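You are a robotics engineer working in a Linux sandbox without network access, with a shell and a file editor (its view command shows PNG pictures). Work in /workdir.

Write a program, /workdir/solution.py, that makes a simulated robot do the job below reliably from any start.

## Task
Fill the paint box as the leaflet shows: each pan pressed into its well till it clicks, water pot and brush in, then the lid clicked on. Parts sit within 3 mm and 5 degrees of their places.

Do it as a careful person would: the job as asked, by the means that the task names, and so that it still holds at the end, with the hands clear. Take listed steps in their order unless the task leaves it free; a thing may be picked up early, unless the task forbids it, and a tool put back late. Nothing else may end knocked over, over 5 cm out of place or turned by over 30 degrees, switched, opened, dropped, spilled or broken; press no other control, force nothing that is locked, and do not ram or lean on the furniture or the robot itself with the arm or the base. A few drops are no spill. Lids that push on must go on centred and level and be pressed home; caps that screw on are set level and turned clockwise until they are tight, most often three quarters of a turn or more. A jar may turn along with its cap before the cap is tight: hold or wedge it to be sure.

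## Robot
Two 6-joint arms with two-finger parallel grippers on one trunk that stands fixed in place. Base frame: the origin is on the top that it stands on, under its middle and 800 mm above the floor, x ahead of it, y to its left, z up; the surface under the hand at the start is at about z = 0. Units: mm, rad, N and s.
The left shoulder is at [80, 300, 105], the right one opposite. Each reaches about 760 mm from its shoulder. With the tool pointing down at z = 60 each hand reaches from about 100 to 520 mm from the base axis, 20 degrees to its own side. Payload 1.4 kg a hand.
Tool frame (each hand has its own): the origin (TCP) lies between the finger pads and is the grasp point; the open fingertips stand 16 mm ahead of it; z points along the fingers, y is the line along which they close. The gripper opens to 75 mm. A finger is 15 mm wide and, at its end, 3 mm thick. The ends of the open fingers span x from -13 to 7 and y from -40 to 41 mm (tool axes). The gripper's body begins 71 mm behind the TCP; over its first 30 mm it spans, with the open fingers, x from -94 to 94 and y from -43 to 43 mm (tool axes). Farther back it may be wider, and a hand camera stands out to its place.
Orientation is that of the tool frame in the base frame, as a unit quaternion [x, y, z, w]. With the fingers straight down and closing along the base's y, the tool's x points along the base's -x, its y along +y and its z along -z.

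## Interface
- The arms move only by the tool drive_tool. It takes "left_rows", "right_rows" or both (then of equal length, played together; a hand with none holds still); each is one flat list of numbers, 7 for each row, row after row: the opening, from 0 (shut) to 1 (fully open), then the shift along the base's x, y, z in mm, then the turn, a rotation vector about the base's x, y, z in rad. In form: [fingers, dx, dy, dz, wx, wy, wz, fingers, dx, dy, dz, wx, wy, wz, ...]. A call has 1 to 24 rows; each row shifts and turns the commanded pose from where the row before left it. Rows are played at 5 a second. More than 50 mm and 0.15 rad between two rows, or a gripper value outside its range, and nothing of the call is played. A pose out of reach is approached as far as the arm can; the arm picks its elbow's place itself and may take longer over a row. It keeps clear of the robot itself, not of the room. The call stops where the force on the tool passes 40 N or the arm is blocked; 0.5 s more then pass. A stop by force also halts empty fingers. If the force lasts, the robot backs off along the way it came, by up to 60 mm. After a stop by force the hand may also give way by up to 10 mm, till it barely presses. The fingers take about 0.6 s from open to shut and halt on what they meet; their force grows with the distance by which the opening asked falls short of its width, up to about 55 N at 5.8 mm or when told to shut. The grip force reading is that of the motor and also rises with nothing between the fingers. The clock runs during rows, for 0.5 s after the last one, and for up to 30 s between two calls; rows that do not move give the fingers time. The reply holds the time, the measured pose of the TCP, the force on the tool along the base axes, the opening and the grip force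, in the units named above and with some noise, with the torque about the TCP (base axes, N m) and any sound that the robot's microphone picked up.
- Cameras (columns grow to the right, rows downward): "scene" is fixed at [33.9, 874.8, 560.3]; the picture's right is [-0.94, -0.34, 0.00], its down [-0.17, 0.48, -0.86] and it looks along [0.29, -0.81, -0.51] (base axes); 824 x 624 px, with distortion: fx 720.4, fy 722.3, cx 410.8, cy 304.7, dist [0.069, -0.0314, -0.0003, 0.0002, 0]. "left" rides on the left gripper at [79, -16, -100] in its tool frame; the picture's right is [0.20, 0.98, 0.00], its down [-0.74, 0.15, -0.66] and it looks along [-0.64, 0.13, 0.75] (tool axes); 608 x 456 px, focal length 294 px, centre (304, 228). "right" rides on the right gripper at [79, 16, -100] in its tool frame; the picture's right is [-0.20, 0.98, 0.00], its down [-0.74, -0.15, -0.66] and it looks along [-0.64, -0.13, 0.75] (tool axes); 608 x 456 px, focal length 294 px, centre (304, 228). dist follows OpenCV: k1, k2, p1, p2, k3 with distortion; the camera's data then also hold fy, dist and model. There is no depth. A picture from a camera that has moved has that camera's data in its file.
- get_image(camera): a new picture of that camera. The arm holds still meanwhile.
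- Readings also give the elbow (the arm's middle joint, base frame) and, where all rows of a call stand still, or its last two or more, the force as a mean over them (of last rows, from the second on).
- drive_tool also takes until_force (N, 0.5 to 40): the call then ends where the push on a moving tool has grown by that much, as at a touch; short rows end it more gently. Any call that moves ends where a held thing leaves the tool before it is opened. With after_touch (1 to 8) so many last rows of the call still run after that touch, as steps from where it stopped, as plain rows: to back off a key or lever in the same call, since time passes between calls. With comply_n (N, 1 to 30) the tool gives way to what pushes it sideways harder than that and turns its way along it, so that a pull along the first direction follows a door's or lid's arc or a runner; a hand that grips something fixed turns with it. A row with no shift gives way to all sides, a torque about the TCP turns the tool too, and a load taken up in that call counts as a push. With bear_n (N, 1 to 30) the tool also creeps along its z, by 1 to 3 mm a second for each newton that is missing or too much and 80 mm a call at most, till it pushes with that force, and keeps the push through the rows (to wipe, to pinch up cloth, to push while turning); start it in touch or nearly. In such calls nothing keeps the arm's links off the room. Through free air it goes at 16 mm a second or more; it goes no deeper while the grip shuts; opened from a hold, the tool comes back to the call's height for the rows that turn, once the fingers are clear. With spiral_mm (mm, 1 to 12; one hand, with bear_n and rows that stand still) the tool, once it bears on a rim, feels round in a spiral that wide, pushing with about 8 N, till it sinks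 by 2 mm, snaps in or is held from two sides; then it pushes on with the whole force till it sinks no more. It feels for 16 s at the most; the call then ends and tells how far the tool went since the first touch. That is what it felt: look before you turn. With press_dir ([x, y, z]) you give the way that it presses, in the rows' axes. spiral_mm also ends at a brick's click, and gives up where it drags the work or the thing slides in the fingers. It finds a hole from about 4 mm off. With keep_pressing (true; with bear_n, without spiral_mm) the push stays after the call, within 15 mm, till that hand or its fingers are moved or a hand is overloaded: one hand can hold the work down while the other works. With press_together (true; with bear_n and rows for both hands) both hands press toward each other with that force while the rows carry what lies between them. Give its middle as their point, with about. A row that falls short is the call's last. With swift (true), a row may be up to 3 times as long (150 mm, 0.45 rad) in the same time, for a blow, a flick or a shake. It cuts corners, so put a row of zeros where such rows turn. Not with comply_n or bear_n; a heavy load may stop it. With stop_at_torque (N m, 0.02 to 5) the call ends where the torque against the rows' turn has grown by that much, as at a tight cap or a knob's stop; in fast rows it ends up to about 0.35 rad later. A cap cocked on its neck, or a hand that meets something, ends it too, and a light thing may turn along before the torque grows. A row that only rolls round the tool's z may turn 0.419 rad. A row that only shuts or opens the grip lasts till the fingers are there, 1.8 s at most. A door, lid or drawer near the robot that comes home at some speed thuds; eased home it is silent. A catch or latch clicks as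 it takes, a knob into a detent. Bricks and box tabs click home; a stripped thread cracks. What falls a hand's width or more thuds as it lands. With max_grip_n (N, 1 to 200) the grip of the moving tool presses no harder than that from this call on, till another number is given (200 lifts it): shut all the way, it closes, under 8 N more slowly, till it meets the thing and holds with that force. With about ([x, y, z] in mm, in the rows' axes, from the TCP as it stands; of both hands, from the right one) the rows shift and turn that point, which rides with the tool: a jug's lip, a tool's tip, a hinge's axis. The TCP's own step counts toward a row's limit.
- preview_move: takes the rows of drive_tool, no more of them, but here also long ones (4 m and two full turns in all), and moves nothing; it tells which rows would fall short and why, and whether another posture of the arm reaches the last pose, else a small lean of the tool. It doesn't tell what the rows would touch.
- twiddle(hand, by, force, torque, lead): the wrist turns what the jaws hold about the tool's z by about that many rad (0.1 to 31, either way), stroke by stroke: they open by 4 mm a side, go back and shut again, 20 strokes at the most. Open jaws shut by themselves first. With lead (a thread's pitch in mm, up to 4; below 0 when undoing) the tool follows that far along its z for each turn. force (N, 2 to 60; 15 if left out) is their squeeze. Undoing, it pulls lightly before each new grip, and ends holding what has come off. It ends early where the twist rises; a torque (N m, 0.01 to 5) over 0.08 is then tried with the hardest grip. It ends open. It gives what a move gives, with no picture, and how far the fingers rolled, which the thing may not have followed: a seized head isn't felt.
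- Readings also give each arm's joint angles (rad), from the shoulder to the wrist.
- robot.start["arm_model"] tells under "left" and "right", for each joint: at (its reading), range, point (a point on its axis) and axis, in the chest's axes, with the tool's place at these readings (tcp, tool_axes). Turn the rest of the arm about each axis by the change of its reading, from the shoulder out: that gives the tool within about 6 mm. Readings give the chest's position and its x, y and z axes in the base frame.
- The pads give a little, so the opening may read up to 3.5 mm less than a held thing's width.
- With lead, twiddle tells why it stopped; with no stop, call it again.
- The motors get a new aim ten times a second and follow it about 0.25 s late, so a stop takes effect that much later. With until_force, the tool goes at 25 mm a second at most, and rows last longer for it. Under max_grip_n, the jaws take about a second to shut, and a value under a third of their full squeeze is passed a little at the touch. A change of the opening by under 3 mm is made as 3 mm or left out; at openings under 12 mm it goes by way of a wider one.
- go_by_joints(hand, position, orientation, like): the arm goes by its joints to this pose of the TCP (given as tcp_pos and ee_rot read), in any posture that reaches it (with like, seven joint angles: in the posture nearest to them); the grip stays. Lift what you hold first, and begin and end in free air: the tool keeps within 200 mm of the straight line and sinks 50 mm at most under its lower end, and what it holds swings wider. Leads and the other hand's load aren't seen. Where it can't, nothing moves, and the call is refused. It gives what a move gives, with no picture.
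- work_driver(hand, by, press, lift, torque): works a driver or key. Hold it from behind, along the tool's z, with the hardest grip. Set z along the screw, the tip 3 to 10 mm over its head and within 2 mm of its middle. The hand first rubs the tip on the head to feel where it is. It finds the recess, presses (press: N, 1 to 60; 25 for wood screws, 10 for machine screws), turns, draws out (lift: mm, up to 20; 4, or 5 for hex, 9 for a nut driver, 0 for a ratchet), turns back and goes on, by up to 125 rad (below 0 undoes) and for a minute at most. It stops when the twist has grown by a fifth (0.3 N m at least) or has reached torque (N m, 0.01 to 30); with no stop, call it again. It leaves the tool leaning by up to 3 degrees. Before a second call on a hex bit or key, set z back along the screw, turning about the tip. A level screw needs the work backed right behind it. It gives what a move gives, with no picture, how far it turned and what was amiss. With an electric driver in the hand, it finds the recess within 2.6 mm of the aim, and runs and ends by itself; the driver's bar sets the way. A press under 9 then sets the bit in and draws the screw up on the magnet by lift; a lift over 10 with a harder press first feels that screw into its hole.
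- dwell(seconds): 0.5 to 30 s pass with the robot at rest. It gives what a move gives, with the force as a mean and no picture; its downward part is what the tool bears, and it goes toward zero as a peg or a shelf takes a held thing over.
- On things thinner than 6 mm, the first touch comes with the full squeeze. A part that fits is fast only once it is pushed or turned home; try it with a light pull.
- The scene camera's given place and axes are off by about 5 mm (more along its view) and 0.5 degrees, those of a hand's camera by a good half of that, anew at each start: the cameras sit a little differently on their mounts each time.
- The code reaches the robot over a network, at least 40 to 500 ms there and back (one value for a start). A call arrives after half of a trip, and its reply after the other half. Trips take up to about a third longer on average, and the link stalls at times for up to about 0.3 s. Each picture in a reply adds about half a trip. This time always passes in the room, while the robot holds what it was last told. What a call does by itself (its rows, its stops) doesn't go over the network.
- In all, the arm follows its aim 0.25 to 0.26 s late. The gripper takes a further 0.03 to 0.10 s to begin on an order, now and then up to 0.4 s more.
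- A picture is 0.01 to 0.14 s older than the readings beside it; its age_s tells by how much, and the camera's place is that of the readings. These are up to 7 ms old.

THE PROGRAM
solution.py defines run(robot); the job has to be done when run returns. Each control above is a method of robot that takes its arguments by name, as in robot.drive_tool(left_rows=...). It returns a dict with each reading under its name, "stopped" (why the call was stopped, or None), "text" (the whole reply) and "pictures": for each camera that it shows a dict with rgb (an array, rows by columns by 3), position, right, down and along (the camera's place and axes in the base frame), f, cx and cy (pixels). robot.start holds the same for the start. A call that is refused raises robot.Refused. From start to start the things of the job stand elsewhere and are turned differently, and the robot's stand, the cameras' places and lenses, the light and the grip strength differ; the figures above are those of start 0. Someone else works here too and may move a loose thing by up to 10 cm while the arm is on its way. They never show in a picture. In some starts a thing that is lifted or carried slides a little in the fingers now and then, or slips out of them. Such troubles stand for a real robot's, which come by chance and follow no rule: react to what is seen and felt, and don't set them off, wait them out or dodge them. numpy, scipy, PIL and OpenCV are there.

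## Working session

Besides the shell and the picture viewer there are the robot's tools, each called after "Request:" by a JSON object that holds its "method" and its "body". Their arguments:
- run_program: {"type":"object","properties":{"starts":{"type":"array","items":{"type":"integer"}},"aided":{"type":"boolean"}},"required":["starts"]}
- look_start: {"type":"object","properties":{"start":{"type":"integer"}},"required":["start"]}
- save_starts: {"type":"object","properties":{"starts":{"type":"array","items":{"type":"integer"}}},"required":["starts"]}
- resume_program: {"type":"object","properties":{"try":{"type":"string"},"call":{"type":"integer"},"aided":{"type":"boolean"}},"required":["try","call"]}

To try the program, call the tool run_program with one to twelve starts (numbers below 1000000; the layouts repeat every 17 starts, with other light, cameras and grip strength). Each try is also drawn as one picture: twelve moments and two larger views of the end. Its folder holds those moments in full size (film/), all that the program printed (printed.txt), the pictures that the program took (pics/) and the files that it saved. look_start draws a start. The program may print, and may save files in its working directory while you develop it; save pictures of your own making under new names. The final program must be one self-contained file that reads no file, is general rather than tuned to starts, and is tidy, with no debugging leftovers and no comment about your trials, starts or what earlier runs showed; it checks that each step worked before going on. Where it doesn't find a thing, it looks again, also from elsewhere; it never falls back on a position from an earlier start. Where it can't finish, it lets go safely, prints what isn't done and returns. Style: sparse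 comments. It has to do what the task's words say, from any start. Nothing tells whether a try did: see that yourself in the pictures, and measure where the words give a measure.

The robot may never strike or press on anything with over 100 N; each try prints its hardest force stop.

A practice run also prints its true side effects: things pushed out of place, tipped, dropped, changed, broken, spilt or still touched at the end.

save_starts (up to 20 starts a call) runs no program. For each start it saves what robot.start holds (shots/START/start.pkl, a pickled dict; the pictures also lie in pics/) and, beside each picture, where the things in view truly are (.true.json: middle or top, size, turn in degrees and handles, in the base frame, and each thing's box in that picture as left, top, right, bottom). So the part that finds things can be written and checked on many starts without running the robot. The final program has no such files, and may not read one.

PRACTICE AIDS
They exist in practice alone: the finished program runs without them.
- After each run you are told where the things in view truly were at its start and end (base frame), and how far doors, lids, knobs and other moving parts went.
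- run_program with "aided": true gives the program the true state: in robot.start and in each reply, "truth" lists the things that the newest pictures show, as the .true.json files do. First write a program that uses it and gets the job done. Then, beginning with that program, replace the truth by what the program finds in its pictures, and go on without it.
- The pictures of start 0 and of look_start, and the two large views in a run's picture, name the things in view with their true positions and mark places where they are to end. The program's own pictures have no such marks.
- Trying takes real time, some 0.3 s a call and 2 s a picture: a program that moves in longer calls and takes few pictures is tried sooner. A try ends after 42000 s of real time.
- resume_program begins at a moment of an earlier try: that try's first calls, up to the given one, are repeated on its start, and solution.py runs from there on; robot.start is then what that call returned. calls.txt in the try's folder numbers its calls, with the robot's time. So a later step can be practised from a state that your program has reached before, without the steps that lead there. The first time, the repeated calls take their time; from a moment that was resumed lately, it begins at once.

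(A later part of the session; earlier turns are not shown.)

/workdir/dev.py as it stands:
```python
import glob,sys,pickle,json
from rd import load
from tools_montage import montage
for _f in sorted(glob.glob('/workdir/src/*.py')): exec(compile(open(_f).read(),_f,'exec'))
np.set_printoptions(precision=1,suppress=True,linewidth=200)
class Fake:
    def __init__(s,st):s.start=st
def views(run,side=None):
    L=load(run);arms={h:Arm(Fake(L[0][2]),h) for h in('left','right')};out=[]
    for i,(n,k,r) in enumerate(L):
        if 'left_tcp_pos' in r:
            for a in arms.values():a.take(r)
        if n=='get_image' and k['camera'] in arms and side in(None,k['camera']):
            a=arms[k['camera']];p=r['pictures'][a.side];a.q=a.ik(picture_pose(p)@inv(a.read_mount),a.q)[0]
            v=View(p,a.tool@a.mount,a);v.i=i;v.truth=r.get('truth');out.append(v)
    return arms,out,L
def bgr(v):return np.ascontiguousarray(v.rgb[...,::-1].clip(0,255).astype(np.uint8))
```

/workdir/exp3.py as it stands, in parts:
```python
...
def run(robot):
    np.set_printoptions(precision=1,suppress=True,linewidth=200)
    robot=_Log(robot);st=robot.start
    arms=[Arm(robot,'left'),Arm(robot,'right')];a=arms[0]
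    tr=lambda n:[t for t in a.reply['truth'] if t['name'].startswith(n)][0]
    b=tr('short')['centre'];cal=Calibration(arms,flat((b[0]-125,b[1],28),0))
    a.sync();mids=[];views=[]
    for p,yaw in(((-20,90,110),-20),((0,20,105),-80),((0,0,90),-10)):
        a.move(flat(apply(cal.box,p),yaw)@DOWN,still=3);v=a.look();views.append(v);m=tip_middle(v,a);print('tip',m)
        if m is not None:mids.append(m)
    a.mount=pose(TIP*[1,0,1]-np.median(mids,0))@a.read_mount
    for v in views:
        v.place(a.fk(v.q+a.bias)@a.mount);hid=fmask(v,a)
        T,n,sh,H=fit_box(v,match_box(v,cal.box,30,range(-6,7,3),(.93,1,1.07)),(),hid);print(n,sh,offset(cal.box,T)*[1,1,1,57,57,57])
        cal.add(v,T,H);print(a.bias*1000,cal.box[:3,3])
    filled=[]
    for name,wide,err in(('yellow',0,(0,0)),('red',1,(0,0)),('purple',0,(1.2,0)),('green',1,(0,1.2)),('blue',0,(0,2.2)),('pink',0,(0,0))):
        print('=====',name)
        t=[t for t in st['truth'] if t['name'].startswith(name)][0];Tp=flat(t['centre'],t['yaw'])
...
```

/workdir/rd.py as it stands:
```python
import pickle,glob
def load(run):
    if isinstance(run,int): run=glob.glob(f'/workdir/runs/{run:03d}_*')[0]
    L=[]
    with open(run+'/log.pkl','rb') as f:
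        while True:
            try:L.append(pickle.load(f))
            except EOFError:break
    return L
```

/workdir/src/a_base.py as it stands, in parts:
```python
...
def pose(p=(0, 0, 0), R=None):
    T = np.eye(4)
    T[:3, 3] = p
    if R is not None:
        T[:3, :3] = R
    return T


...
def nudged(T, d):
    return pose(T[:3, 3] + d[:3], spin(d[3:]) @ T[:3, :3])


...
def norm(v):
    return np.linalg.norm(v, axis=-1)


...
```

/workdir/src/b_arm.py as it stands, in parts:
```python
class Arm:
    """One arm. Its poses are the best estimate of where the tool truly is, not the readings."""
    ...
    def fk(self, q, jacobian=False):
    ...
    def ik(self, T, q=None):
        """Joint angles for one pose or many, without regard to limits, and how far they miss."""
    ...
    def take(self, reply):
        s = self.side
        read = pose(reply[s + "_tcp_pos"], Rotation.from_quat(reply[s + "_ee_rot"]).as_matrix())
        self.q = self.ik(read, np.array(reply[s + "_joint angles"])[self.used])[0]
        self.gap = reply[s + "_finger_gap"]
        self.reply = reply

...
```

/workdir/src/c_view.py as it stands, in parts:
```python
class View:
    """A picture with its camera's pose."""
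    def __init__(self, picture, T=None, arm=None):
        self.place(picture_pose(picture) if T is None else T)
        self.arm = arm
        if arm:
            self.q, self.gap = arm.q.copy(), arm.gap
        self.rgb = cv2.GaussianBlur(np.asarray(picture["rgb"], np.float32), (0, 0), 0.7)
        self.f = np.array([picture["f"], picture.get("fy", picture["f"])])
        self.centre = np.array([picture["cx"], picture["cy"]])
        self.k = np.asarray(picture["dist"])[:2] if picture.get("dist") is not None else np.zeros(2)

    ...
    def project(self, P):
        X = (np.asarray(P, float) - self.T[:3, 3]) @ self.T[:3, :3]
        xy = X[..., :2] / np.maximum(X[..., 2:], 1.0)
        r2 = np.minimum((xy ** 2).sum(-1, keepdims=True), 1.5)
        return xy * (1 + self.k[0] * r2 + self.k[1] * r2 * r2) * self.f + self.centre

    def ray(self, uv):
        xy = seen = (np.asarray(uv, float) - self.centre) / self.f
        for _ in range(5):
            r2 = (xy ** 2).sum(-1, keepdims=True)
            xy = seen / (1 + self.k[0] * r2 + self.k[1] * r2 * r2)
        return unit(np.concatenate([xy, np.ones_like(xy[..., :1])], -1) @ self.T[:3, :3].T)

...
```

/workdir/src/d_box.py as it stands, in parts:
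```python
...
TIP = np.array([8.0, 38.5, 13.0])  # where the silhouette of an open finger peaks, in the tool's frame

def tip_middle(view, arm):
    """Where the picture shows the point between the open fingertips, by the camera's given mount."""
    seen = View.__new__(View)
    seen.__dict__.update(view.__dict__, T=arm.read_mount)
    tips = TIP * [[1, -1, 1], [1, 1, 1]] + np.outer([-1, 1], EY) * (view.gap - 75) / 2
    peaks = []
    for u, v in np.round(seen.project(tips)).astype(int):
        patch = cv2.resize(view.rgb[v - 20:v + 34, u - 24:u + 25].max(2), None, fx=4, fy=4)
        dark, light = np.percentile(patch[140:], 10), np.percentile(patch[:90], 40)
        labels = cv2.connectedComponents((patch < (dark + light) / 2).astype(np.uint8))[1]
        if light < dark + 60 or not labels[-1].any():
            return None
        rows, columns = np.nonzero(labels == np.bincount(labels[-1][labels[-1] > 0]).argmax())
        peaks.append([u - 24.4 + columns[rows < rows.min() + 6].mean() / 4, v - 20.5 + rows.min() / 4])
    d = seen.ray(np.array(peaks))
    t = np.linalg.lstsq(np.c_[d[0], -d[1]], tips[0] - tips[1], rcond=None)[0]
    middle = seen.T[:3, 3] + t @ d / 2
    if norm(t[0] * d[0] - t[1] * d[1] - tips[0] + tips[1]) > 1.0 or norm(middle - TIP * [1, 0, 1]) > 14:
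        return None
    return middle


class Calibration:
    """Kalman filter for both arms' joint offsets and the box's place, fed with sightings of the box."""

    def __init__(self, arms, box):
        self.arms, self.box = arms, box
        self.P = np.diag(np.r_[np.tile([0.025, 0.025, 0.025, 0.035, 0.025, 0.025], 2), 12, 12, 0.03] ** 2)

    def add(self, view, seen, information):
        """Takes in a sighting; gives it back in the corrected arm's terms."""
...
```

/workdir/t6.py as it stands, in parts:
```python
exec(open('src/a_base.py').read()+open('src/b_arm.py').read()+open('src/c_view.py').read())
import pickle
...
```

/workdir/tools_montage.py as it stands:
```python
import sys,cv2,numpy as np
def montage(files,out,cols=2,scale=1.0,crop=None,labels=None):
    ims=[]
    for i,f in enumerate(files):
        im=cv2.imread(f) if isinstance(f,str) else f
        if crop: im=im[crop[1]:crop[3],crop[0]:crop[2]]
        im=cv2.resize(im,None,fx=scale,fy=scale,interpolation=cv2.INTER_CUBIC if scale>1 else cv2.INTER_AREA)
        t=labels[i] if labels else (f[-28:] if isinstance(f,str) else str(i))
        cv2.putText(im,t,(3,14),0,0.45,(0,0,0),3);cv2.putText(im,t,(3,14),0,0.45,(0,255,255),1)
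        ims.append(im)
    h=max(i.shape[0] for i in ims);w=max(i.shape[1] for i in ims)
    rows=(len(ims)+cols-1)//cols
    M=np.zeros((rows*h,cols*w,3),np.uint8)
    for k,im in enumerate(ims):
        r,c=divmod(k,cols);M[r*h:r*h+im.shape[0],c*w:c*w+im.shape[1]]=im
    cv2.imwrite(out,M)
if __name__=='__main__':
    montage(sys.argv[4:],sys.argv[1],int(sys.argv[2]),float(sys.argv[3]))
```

```bash
cd /workdir; python3 - <<'E'
s=open('src/d_box.py').read()
i=s.index('def tip_middle');j=s.index('class Calibration')
s=s[:i]+'''def mount_from_tips(arm, views):
    """The camera's true place on the tool, from views with open fingers: only they are dark in all of them."""
    brightest = np.max([view.rgb.max(2) for view in views], 0)
    camera = View(views[0].picture, arm.read_mount)
    tips = TIP * [[1, -1, 1], [1, 1, 1]]
    peaks = []
    for u, v in np.round(camera.project(tips)).astype(int):
        patch = cv2.resize(brightest[v - 22:v + 36, u - 26:u + 27], None, fx=4, fy=4)
        dark, light = np.percentile(patch[150:], 10), np.percentile(patch[:100], 40)
        labels = cv2.connectedComponents((patch < (dark + light) / 2).astype(np.uint8))[1]
        if light < dark + 50 or not labels[-1].any():
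            return None
        rows, columns = np.nonzero(labels == np.bincount(labels[-1][labels[-1] > 0]).argmax())
        peaks.append([u - 26.4 + columns[rows < rows.min() + 6].mean() / 4, v - 22.5 + rows.min() / 4])
    d = camera.ray(np.array(peaks))
    t = np.linalg.lstsq(np.c_[d[0], -d[1]], tips[0] - tips[1], rcond=None)[0]
    error = camera.eye + t @ d / 2 - tips.mean(0)
    if norm(t[0] * d[0] - t[1] * d[1] - tips[0] + tips[1]) > 1.3 or norm(error) > 14:
        return None
    return pose(-error) @ arm.read_mount


'''+s[j:]
open('src/d_box.py','w').write(s)
s=open('src/c_view.py').read()
s=s.replace("        self.arm = arm\n","        self.picture, self.arm = picture, arm\n")
open('src/c_view.py','w').write(s)
s=open('exp3.py').read()
s=s.replace(""";m=tip_middle(v,a);print('tip',m)
        if m is not None:mids.append(m)
    a.mount=pose(TIP*[1,0,1]-np.median(mids,0))@a.read_mount""","""
    a.mount=mount_from_tips(a,views+[View(st['pictures']['left'])]);print(a.mount[:3,3]-a.read_mount[:3,3])""")
open('exp3.py','w').write(s)
E
cat > t7.py <<'E'
from dev import *
for run in(5,'runs/004_start2','runs/004_start7'):
  arms,V,L=views(run)
  for h,a in arms.items():
    W=[v for v in V if v.arm is a]
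    for i in range(0,min(len(W),18),4):
        m=mount_from_tips(a,W[i:i+4]);print(run,h,None if m is None else m[:3,3]-a.read_mount[:3,3])
E
python3 t7.py; cat src/a_base.py src/b_arm.py src/c_view.py src/d_box.py devlog.py exp3.py > solution.py
```

```text
5 left [ 1.5  2.3 -5.5]
runs/004_start2 left [-1.3  3.7 -3.1]
runs/004_start2 left [-1.2  3.6 -2.9]
runs/004_start2 left [-1.2  3.7 -2.9]
runs/004_start2 left [-1.2  3.6 -2.9]
runs/004_start2 left [-3.6  5.5  1.4]
runs/004_start2 right [ 1.   1.4 -0.4]
runs/004_start2 right [ 1.1  1.4 -0.3]
runs/004_start2 right [ 1.2  1.4 -0.2]
runs/004_start2 right [1.  1.5 0.3]
runs/004_start2 right [ 1.1  1.4 -0.4]
runs/004_start7 left [ 2.4  0.8 -4.2]
runs/004_start7 left [ 1.8  1.2 -4.3]
runs/004_start7 left [ 2.7  1.  -4.5]
runs/004_start7 left [ 2.6  0.9 -4.6]
runs/004_start7 left [ 2.4  1.  -4.4]
runs/004_start7 right [-0.1 -2.7  0.3]
runs/004_start7 right [-0.2 -2.7  0.5]
runs/004_start7 right [-0.2 -2.7  0.2]
runs/004_start7 right [-0.3 -2.7  0.4]
runs/004_start7 right [-0.2 -2.8  0.1]
```

Request:
{"method": "run_program", "body": {"starts": [4], "aided": true}}

```text
start 4: the program ran to its end; ended at 364 s after 287 calls; force stops 0; side effects: none; picture: runs/006_start4/film.png
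truly, at the start (base frame, mm): little water pot middle [215.0, 228.0, 23.0], turned 83.0 degrees; short mop brush middle [410.0, 50.0, 23.0], turned 54.0 degrees; yellow paint pan middle [344.0, 289.0, 17.0], turned -26.0 degrees; orange paint pan middle [294.0, 199.0, 17.0], turned 159.0 degrees; red paint pan middle [409.0, 388.0, 8.0], turned 122.0 degrees; pink paint pan middle [342.0, 410.0, 8.0], turned -4.0 degrees; purple paint pan middle [210.0, 339.0, 17.0], turned 42.0 degrees; blue paint pan middle [391.0, 278.0, 17.0], turned -157.0 degrees; green paint pan middle [348.0, 206.0, 17.0], turned -42.0 degrees; brown paint pan middle [471.0, 431.0, 8.0], turned -130.0 degrees; paint box lid middle [317.0, -191.0, 37.0], turned 131.0 degrees; paint dish middle [550.0, -340.0, 11.0], turned 90.0 degrees; paint dish middle [560.0, -245.0, 11.0], turned 90.0 degrees; paint box leaflet middle [625.0, 247.0, 133.0], turned -88.0 degrees; blunt pencil middle [364.0, -490.0, 3.0], turned 95.0 degrees; paint dish middle [550.0, -150.0, 11.0], turned 90.0 degrees
truly, at the end (base frame, mm): little water pot middle [215.0, 228.0, 23.0], turned 83.0 degrees; short mop brush middle [410.0, 50.0, 23.0], turned 54.0 degrees; yellow paint pan middle [319.0, 131.0, 31.0], turned -91.0 degrees; orange paint pan middle [294.0, 199.0, 17.0], turned 159.0 degrees; red paint pan middle [319.0, 55.0, 31.0], turned 91.0 degrees; pink paint pan middle [319.0, 17.0, 31.0], turned 90.0 degrees; purple paint pan middle [270.0, 131.0, 30.0], turned 90.0 degrees; blue paint pan middle [270.0, 93.0, 33.0], turned -90.0 degrees; green paint pan middle [270.0, 55.0, 31.0], turned -89.0 degrees; brown paint pan middle [471.0, 431.0, 8.0], turned -130.0 degrees; paint box lid middle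 [317.0, -191.0, 37.0], turned 131.0 degrees; porcelain paint box middle [286.0, 51.0, 19.0], turned -90.0 degrees; paint box board middle [335.0, 50.0, 11.0], turned -90.0 degrees; paint dish middle [550.0, -340.0, 11.0], turned 90.0 degrees; paint dish middle [560.0, -245.0, 11.0], turned 90.0 degrees; blunt pencil middle [364.0, -490.0, 3.0], turned 95.0 degrees
1] [3.2, -2.3, 14.2] [271.0, 95.0, 36.0] 1 21
 dz 0 [ 0.1  0.6  7.8 -0.1 -0.1  0. ] [1.3, -1.7, 14.5] [271.0, 95.0, 36.0] 1 21
 F 4 [ 0.1  0.6  7.6 -0.1 -0.2  0. ] [3.0, -1.6, 17.1] [271.0, 95.0, 36.0] 1 [] None
 F 8 [ 0.2  0.9  7.4 -0.  -0.2  0.2] [0.9, -1.8, 21.3] [271.0, 95.0, 36.0] 1 [] None
 F 12 [-0.1  1.2  6.9 -0.  -0.1  0.2] [-0.2, -1.1, 23.8] [271.0, 95.0, 36.0] 1 [] None
 F 16 [-1.5  2.2  4.1  0.3  0.2  0.2] [0.5, -1.8, 28.2] [271.0, 95.0, 36.0] 1 [] None
 F 20 [-1.7  2.7  0.4  0.4  0.3  0.1] [-0.2, -0.3, 28.3] [271.0, 95.0, 36.0] 1 [] None
 F 25 [-1.6  2.7 -3.9  0.4  0.3  0.1] [0.1, 0.5, 30.0] [271.0, 95.0, 36.0] 1 [] None
 F 30 [-2.1  2.8 -5.6  0.5  0.5  0.2] [-0.1, -0.6, 34.7] [271.0, 95.0, 36.0] 1 [] None
end {'name': 'blue paint pan', 'centre': [270.0, 93.0, 33.0], 'size': [22.0, 33.0, 16.0], 'yaw': -90.0, 'tilt': 15, 'foot_top_z': [23.0, 44.0]} [294.2  44.8  28. ]
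===== pink
pan 0.7638822801772202 [12.9 -1.2 -3.9 -0.6 -0.8  0.7]
  at [-0.4  0.7 -1.5 -0.2  0.2 -0.3]
pan 0.9041330359171439 [ 0.2 -1.4  0.  -0.6 -0.5 -0.9]
  at [0.6 0.2 1.2 0.2 0.1 0. ]
gap 21.4 26.7 [-0.2, -1.3, -0.1]
hold 0.93 [ 2.4  0.4 -2.5  0.4  2.9  0.3] box 205 0.98 pan-well [-2.8 -1.3 23.5 -0.   2.8 -0.7] true [317.0, 16.0, 53.0] 89.0 3
hold 0.95 [ 2.8  0.4 -3.3  0.7  4.3 -0.1] box 170 0.9 pan-well [ 0.4  2.3  8.7 -0.2  1.5  0.5] true [320.0, 20.0, 37.0] 90.0 1
hold 0.93 [ 3.   0.3 -3.5  1.   4.7 -0.4] box 173 0.97 pan-well [-1.   0.6  9.  -0.   0.6  0.2] true [319.0, 18.0, 37.0] 90.0 2
 dz 5 [-1.3 -0.9  6.9 -0.3  0.2 -0.2] [6.8, -5.7, 4.2] [320.0, 17.0, 35.0] 3 21
 dz 2 [ 0.2  0.1  6.5 -0.2  0.1  0.3] [3.8, -3.0, 8.2] [320.0, 17.0, 35.0] 3 21
 dz 0 [-1.2 -0.5  6.2 -0.3  0.  -0.2] [2.6, -2.8, 8.5] [320.0, 17.0, 35.0] 3 21
 F 4 [-1.5 -0.7  5.8 -0.2 -0.1 -0.3] [1.3, -1.6, 11.7] [320.0, 17.0, 35.0] 4 [] None
 F 8 [-1.6 -0.7  5.  -0.3 -0.3 -0.4] [0.7, -0.5, 16.0] [320.0, 17.0, 35.0] 5 [] None
 F 12 [-2.2 -0.6  0.2 -0.2 -0.2 -0.4] [0.6, -0.2, 17.6] [319.0, 17.0, 31.0] 5 [] None
 F 16 [-1.7 -0.2 -0.2 -0.1 -0.1 -0.4] [-0.7, 1.3, 20.1] [319.0, 17.0, 31.0] 5 [] None
 F 20 [-2.  -0.1 -0.7  0.  -0.1 -0.5] [-2.0, 1.1, 23.4] [319.0, 17.0, 31.0] 5 [] None
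 F 25 [-3.6  1.1 -5.6  0.6  0.5 -0.5] [-2.1, 1.5, 27.4] [319.0, 17.0, 31.0] 4 [] None
 F 30 [-3.7  1.8 -6.6  0.7  0.6 -0.4] [-2.5, 2.7, 31.0] [319.0, 17.0, 31.0] 4 [] None
end {'name': 'pink paint pan', 'centre': [319.0, 17.0, 31.0], 'size': [22.0, 33.0, 16.0], 'yaw': 90.0, 'tilt': 0, 'foot_top_z': [23.0, 39.0]} [293.1  45.5  28. ]
```

```bash
cd /workdir; head -92 runs/006_start4/printed.txt | cut -c1-190 | sed 's/\[\] None//; s/  */ /g'
```

```text
[ 1.6 2.3 -5.3]
489 0.9741035856573705 [ 5.8 13. -5.1 3.1 0.2 1.9]
[ 9.1 -6.1 -0.6 -26.1 -38.9 -10.2] [289.6 45.7 28. ]
454 0.9763440860215054 [-2.7 1. 2.4 0.2 0. -0.3]
[ 3.1 -0.1 -3.5 -30.9 -40.2 -20.9] [290.9 45.9 28. ]
530 0.9962406015037594 [-0.4 -0.7 0.8 -0.1 0. 0.5]
[ 1.9 1.3 -4.3 -31.2 -39.8 -25.9] [291.3 46. 28. ]
===== yellow
pan 0.9651151578483448 [ 8.8 -5.7 0.6 -0.5 0.3 0.5]
 at [-0.8 -0.1 -1.8 0. -0. -0.4]
pan 0.8616452530029015 [-0.2 -1.1 0.2 -1. 0.2 0.5]
 at [-1.1 0.3 -1.8 -0.1 0.6 0.3]
gap 21.1 25.3 [5.9, 0.4, -0.3]
hold 0.88 [-0.5 -0. -1.9 0.3 -0.4 -0.5] box 253 0.9 pan-well [ 0.2 0.2 22.6 -0.4 -0.7 0.5] true [320.0, 131.0, 51.0] -90.0 2
hold 0.95 [-0.4 -0. -2.3 0.3 1.6 -0.6] box 232 0.89 pan-well [-0.5 0.6 8.4 0.1 2.1 0.3] true [319.0, 131.0, 36.0] -90.0 1
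hold 0.94 [-0.3 -0.1 -2.5 0.2 2. -0.4] box 230 0.89 pan-well [-0.5 0.2 8.6 0.1 0.6 0.4] true [319.0, 131.0, 36.0] -90.0 3
 dz 5 [ 0.1 -0.4 6.5 -0.2 -0. -0.1] [5.7, -1.6, 2.5] [320.0, 130.0, 35.0] 4 21
 dz 2 [ 0. -0.7 6.1 -0.2 -0.1 0. ] [4.4, -2.3, 9.5] [320.0, 130.0, 35.0] 4 21
 dz 0 [ 0.4 0.5 5.8 -0.4 -0.3 0.1] [0.5, -1.6, 11.0] [319.0, 130.0, 35.0] 4 21
 F 4 [-0.1 0.9 3.5 -0.5 -0.3 0.1] [0.8, -2.5, 13.1] [319.0, 130.0, 33.0] 10 
 F 8 [-0.7 0.4 2.8 -0.5 -0.2 0. ] [1.0, -1.3, 16.7] [319.0, 130.0, 33.0] 11 
 F 12 [-0.6 0.7 2.5 -0.4 -0.2 0. ] [-1.8, 0.6, 19.4] [319.0, 130.0, 33.0] 11 
 F 16 [-0.6 0.6 2.3 -0.4 -0.2 0. ] [-2.2, 0.8, 23.7] [319.0, 130.0, 33.0] 11 
 F 20 [-1.7 1.3 -0. -0. 0.3 0. ] [-0.6, -0.2, 27.3] [319.0, 130.0, 33.0] 11 
 F 25 [-2.7 1.8 -5. 0.3 0.9 0.1] [-1.0, -0.9, 27.8] [319.0, 130.0, 33.0] 11 
 F 30 [-2.4 2.3 -6.4 0.3 1. 0.1] [0.8, -2.1, 32.5] [319.0, 130.0, 33.0] 11 
end {'name': 'yellow paint pan', 'centre': [319.0, 130.0, 33.0], 'size': [22.0, 33.0, 16.0], 'yaw': -90.0, 'tilt': 11, 'foot_top_z': [22.0, 44.0]} [292.7 46. 28. ]
===== red
pan 0.9785274997302135 [10.8 -2.2 -1.6 0. -0. -0.7]
 at [-2.8 -0.4 -4.7 -0.2 0.3 0.4]
pan 0.9756395970385501 [-0.1 -1. 0.1 0.1 0.5 -0.3]
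 at [-3. 0.8 -2. 0.1 0.4 0.4]
gap 32.3 26.2 [7.2, 0.2, -0.2]
hold 1.0 [-2. -0. -1.5 -0.3 0.1 0.4] box 325 0.98 pan-well [-1.9 -1.4 17.6 -0. 0.4 -0.7] true [317.0, 53.0, 49.0] 90.0 0
hold 1.0 [-2. -0. -1.6 -0.4 -0.1 0.4] box 323 0.98 pan-well [-0.2 -0.5 9.5 -0.3 -0.2 0. ] true [319.0, 54.0, 41.0] 90.0 1
hold 0.96 [-2. -0. -1.6 -0.3 -0. 0.3] box 312 0.97 pan-well [-0.8 0.2 9.2 -0.1 0.1 0.2] true [318.0, 55.0, 40.0] 90.0 1
 dz 5 [-1.3 0.1 4.2 0.3 0.1 -0.4] [-0.5, 0.0, 3.4] [317.0, 56.0, 36.0] 1 21
 dz 2 [-0.7 1.1 3.9 0.1 0.3 0.1] [1.5, -0.7, 6.6] [317.0, 56.0, 36.0] 1 21
 dz 0 [-1.1 0.2 4. 0.3 0.1 -0.2] [4.2, -4.8, 11.2] [317.0, 56.0, 36.0] 1 21
 F 4 [-1.1 0.1 3.1 0. 0. -0.3] [1.1, -3.3, 11.9] [317.0, 56.0, 36.0] 1 
 F 8 [-1.1 -0.6 1.9 -0.1 -0.1 -0.5] [1.9, -2.6, 15.0] [318.0, 56.0, 35.0] 4 
 F 12 [-1.3 -1.3 1. -0.1 0. -0.5] [-1.2, 0.7, 15.9] [318.0, 56.0, 35.0] 6 
 F 16 [-1. -2.4 -2.6 -0.3 -0.1 -0.5] [1.4, -2.2, 20.3] [318.0, 55.0, 33.0] 16 
 F 20 [-1.3 -2.6 -3. -0.1 0.1 -0.5] [-0.6, 0.1, 24.5] [318.0, 55.0, 33.0] 16 
 F 25 [-2.4 -1.3 -5.2 0.1 0.3 -0.5] [-0.8, 0.0, 27.6] [318.0, 55.0, 33.0] 16 
 F 30 [-3.7 -1.3 -8. 0.5 0.7 -0.5] [-1.3, 0.7, 30.5] [318.0, 55.0, 33.0] 16 
end {'name': 'red paint pan', 'centre': [318.0, 55.0, 33.0], 'size': [22.0, 33.0, 16.0], 'yaw': 90.0, 'tilt': 15, 'foot_top_z': [23.0, 44.0]} [293.6 45.3 28. ]
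===== purple
pan 0.9802821407266085 [10.4 -0.3 0.4 0.1 0.2 -1.2]
 at [ 1.5 0.8 1.5 0. -0.8 -0.2]
pan 0.9416143438846778 [ 0.6 0.1 -0.3 0.1 0.3 0. ]
 at [ 0.4 -0.1 1. -0. -0.4 -0. ]
gap 21.1 26.3 [1.0, 0.4, -1.5]
hold 0.96 [0.6 0.5 1. 0.1 0.7 0.3] box 307 0.92 pan-well [-1.2 0.3 19.2 0. 0.6 -0.7] true [269.0, 130.0, 49.0] 90.0 1
hold 0.99 [0.3 0.6 1.5 0.1 0.8 0.3] box 298 0.94 pan-well [-0.3 0.5 9.2 0.2 0.3 -0.2] true [270.0, 131.0, 40.0] 90.0 0
hold 0.99 [0.2 0.7 1.7 0.2 0.6 0.2] box 301 0.94 pan-well [ 0.5 -0.1 9.5 -0.2 -0.5 0.3] true [271.0, 130.0, 40.0] 91.0 0
 dz 5 [-1.4 -0.6 2.3 0. 0.4 -0.3] [0.0, 0.9, 2.1] [269.0, 130.0, 33.0] 1 21
 dz 2 [-0.4 0.3 1. 0.1 -0. 0.4] [4.0, -3.8, 0.0] [270.0, 130.0, 32.0] 0 21
 dz 0 [-1.2 -0.7 0.5 -0.1 0.2 -0. ] [0.4, -0.5, 4.6] [269.0, 130.0, 31.0] 0 21
 F 4 [-1. -0.5 0.1 -0.1 0.3 -0.3] [-0.4, -1.2, 8.3] [269.0, 130.0, 31.0] 0 
 F 8 [-0.5 0. -0.4 -0.2 0.3 -0.5] [1.1, -0.8, 10.8] [269.0, 130.0, 31.0] 0 
 F 12 [-0.6 -0.1 -0.8 -0.2 0.3 -0.4] [1.2, -1.5, 16.5] [269.0, 130.0, 31.0] 0 
 F 16 [-0.5 0.2 -1.9 -0.1 0.3 -0.4] [1.0, -1.2, 20.3] [269.0, 130.0, 30.0] 0 ['heard: snap'] None
 F 20 [-0.5 0.1 -2.1 -0.1 0.3 -0.5] [-0.6, -0.3, 21.0] [269.0, 130.0, 30.0] 0 
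 F 25 [-1.2 0.5 -3. 0. 0.4 -0.4] [-0.9, -0.1, 26.7] [269.0, 130.0, 30.0] 0 
 F 30 [-2.5 1.3 -7.4 0.5 1.1 -0.5] [-0.5, -0.7, 28.6] [269.0, 130.0, 30.0] 0 
end {'name': 'purple paint pan', 'centre': [269.0, 130.0, 30.0], 'size': [22.0, 33.0, 16.0], 'yaw': 90.0, 'tilt': 0, 'foot_top_z': [22.0, 38.0]} [293.7 45.2 28. ]
===== green
pan 0.9106893623335299 [11.6 -4.2 -3.4 0.2 -0.5 0.2]
 at [-2.2 -0.4 -1.2 0.2 0.3 -0.3]
pan 0.943785272254972 [-1.8 -0.5 2. -0.2 0.4 -1.2]
 at [-0.5 -0.3 0.4 0. -0. -0.3]
gap 32.3 26.2 [-2.5, 2.0, 0.1]
hold 0.99 [ 0.1 0.3 0. 0.1 1.4 -0.1] box 230 0.94 pan-well [-1.6 0.7 17.3 1.9 0.3 -0.2] true [268.0, 56.0, 47.0] -90.0 1
hold 0.99 [-0.1 0.4 0.2 0.1 1. -0.1] box 200 0.87 pan-well [-0.7 2.3 9.1 -0. 0.1 -0.3] true [269.0, 58.0, 39.0] -90.0 1
hold 0.99 [-0.2 0.5 0.3 0.1 0.7 -0.2] box 218 0.94 pan-well [-0.1 1.4 9.1 -0.3 -0. 0.3] true [269.0, 57.0, 39.0] -90.0 1
 dz 5 [ 0.2 0.1 5. 0.1 0. -0.1] [0.1, 0.9, 4.4] [269.0, 57.0, 36.0] 1 21
 dz 2 [-0.6 -0.1 5. -0.1 0.1 0. ] [2.6, -3.3, 7.2] [269.0, 57.0, 36.0] 0 21
 dz 0 [ 0.1 0.4 5. 0.3 -0.3 -0.1] [1.6, -3.0, 10.1] [269.0, 57.0, 36.0] 0 21
 F 4 [-0.2 0.4 4.3 0. -0.2 -0.1] [1.4, -1.2, 13.6] [269.0, 57.0, 36.0] 1 
 F 8 [-0.2 -1.8 1.3 -0.3 -0.4 -0.3] [0.4, -2.0, 14.8] [269.0, 56.0, 34.0] 10 
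 F 12 [-0.7 -3.5 -2.2 -0.5 -0.3 -0.5] [1.1, -0.5, 17.2] [269.0, 55.0, 33.0] 19 
 F 16 [-0.6 -3.2 -2.5 -0.5 -0.2 -0.3] [-1.2, 1.3, 19.4] [269.0, 55.0, 33.0] 19 
 F 20 [-0.9 -3.6 -2.7 -0.5 -0.3 -0.5] [-1.4, 1.5, 24.2] [269.0, 55.0, 33.0] 19 
 F 25 [-1.9 -1.6 -5.9 -0.1 0.1 -0.4] [-0.9, 0.6, 27.0] [269.0, 55.0, 33.0] 19 
 F 30 [-2. -1.1 -9. 0.2 0.4 -0.3] [-1.5, 1.4, 30.3] [269.0, 55.0, 33.0] 19 
end {'name': 'green paint pan', 'centre': [269.0, 54.0, 33.0], 'size': [22.0, 33.0, 16.0], 'yaw': -91.0, 'tilt': 19, 'foot_top_z': [22.0, 44.0]} [294. 44.9 28. ]
===== blue
pan 0.9881245958640016 [12.2 -2.7 -1.5 0.1 -0.2 -0. ]
 at [ 3.2 0.4 2.5 -0. -0.5 -0. ]
pan 0.866611531809498 [-1.2 0.3 1.8 0.6 1.3 0.4]
 at [-0.9 -0.9 0.4 -0.3 -0. -0.1]
```

```bash
cd /workdir
cat > t8.py <<'E'
from dev import *
L=load(6);a=Arm(Fake(L[0][2]),'left');rows=[];T=None
for i,(n,k,r) in enumerate(L):
    if n=='go_by_joints':T=pose(k['position'],Rotation.from_quat(k['orientation']).as_matrix());a.take(r);c=a.ik(T,a.q)[0]
    if n=='drive_tool':
        q0=a.q.copy();c0=c.copy()
        for row in np.reshape(k['left_rows'],(-1,7)):T=nudged(T,row[1:])
        a.take(r);c=a.ik(T,a.q)[0]
        rows.append((i,q0,a.q.copy(),c0,c,r['left_force'][2],len(k['left_rows'])//7,a.fk(a.q)[2,3]))
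for x in rows[3:34]:
    i,q0,q,c0,c,fz,n,z=x
    print(i,n,'dc',((c-c0)*1000).round().astype(int),'dq',((q-q0)*1000).round().astype(int),'lag',((c-q)*1000).round().astype(int),fz)
R=[x for x in rows if x[5]<4.5]
for j in range(6):
    dq=np.array([x[2][j]-x[1][j] for x in R])*1000;lag=np.array([x[4][j]-x[2][j] for x in R])*1000
    s=''
    for lo,hi in((-999,-40),(-40,-10),(-10,-4),(-4,-1.8),(1.8,4),(4,10),(10,40),(40,999)):
        m=(dq>lo)&(dq<hi);s+=' %5.1f±%3.1f(%2d)'%(lag[m].mean(),lag[m].std(),m.sum()) if m.any() else '      -       '
    print(j,s)
E
python3 t8.py
```

```text
8 13 dc [-861 -224  401 -135   61  459] dq [-863 -248  410 -122   47  457] lag [ -4   6  -5 -18   9  14] -2.0
9 6 dc [  11   17  108 -104  -24    0] dq [   4   10   86 -105   -4    4] lag [  3  12  17 -16 -11  11] 3.5
10 3 dc [-10 -34   4  30  24 -28] dq [-5 -3  7  4  5 -9] lag [ -2 -19  14   9   8  -9] 0.4
11 3 dc [ 10  -2 -31 -24 -24  28] dq [ 5 -3 -3 -5 -5  9] lag [  3 -19 -13 -10 -10  11] -3.2
13 6 dc [ 15  94  52 -78  -9  24] dq [ 14  57  37 -84  -5  24] lag [  5  19   2  -3 -14  11] 1.5
14 3 dc [-10   2 -27  25  -1 -28] dq [-4  0  0  1 -1 -4] lag [ -1  20 -25  21 -14 -13] -1.2
15 3 dc [ 10   1 -11   9   4  28] dq [  3   7 -18  18   0   5] lag [  5  14 -18  11 -10   9] -1.4
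16 3 dc [  0 -37  38 -33  -2 -28] dq [  1  -6  14 -17   1 -10] lag [  4 -17   6  -5 -13  -8] 1.0
18 4 dc [-17  52  31 -44 -18  30] dq [ -7  23  27 -38 -16  11] lag [ -5  12  10 -11 -15  10] 2.9
19 3 dc [  1 -34 -27  24  -2 -28] dq [ -3  -7   1   2  -4 -11] lag [ -1 -15 -18  11 -13  -7] -3.4
20 3 dc [  9  34  -4 -24  27  28] dq [ 5  8 -9 -3  4  5] lag [  3  11 -12 -10  10  16] 0.1
21 3 dc [-10 -34  31  24 -24   2] dq [-4  1  6  5 -4  6] lag [ -2 -24  13  10 -10  13] 0.2
22 6 dc [0 0 0 0 0 0] dq [-2 -5  7 -2  0  0] lag [ -1 -19   6  11 -10  13] -0.3
23 4 dc [   0  -51 -164  196    1   -1] dq [   2  -56 -150  202    0    2] lag [ -3 -14  -8   5 -10   9] -2.7
24 13 dc [ 609  175 -238   78   48 -560] dq [ 605  148 -239   82   29 -539] lag [  0  14  -7   1   9 -12] -2.9
25 6 dc [ -10   15  126 -139  -24   28] dq [  -4   15  109 -127   -5    6] lag [ -6  15  11 -11 -10  10] 2.8
26 3 dc [ -1 -34 -27  24  24 -28] dq [-1 -3  1  2  5 -8] lag [ -6 -16 -17  11   9  -9] -2.3
27 3 dc [  2  34  -4 -24 -24  28] dq [ 1  2 -7 -2 -5  6] lag [ -5  16 -14 -11 -10  13] -1.8
29 4 dc [ 12  28  48 -33  24 -31] dq [  5  30  24 -29   4  -8] lag [  3  13  10 -15  11 -10] 3.1
30 3 dc [-10 -34 -27  -3 -24  28] dq [-5 -1 -7 -8 -3  7] lag [ -3 -20 -10 -10 -11  11] -3.1
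31 3 dc [ 10  -3  27  27  24 -28] dq [  4  -1   2  10   3 -12] lag [  3 -22  15   7  10  -5] 0.5
32 3 dc [-10  -2   2 -24 -24  28] dq [-4 -3  8 -9 -3 10] lag [ -2 -20   9  -9 -11  13] 0.2
34 3 dc [ 18 -30  37 -41  40   6] dq [  8 -30  36 -39  13   8] lag [  7 -20  10 -10  16  12] 1.1
35 3 dc [  2  38 -27  24   4 -28] dq [ 4  2 -2  3  5 -4] lag [  5  16 -15  11  15 -12] -1.8
36 3 dc [-12 -34  -1 -24 -28  28] dq [-5 -1 -1 -4 -6  1] lag [ -2 -17 -15  -9  -7  15] -2.1
37 3 dc [10  3  4 24 24  1] dq [ 6 -1  1  7  7 10] lag [  2 -12 -12   7   9   6] -3.4
39 4 dc [  5  -7  41 -41   6 -25] dq [  2  -5  13 -19   0  -7] lag [  6 -14  17 -15  15 -12] 2.5
40 5 dc [ -1  37  11 -14   3  28] dq [ 1 -1  3 -4  1  3] lag [  4  24  25 -25  18  13] 9.5
41 6 dc [ -9   9  13 -14   2 -28] dq [-4 -3  5 -5 -1 -2] lag [ -2  36  32 -35  21 -13] 11.0
42 4 dc [  0  14  10 -15   5   1] dq [ -1  -1  11 -11  -2  -1] lag [  0  51  32 -39  28 -11] 13.1
43 4 dc [  0  14  10 -15   5   1] dq [ 2  1  1 -1 -1  0] lag [ -2  64  41 -53  34 -10] 16.7
0   -4.6±1.7( 7)      -         -2.9±1.6(37)  -2.9±2.3(19)   0.7±4.8(19)   3.3±2.2(38)   5.4±2.2( 5)   2.9±4.0( 8)
1   -8.3±10.0(13) -11.3±12.6(22) -17.6±3.2(15) -17.3±2.8(19)  13.8±9.8(16)  15.0±2.5(11)  13.3±3.8(20)  13.3±9.0(16)
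2  -16.4±6.3(26) -12.0±6.5( 4) -10.0±7.3(17) -13.8±6.9(26)  12.0±2.7( 5)  10.6±3.6(19)   9.2±4.5(24)   8.4±9.6(22)
3   -9.7±8.0(32)  -9.4±7.5(22) -10.8±3.8(18) -11.0±1.8(13)   8.4±11.5(19)   9.2±2.4(24)   6.3±3.4( 7)  10.6±4.3(22)
4   10.4±0.0( 1)  -7.5±7.1( 7)  -9.3±2.3(34)  -6.5±8.0(18)  11.1±2.8(26)  10.9±2.1(36)  11.4±8.1( 7)   8.5±0.0( 1)
5  -11.5±0.6( 6)  -7.1±1.7(22)  -9.6±2.4(32) -11.1±2.4(10)  11.5±2.9( 9)  11.6±2.4(44)   9.9±2.4(17)  12.4±1.4( 3)
```

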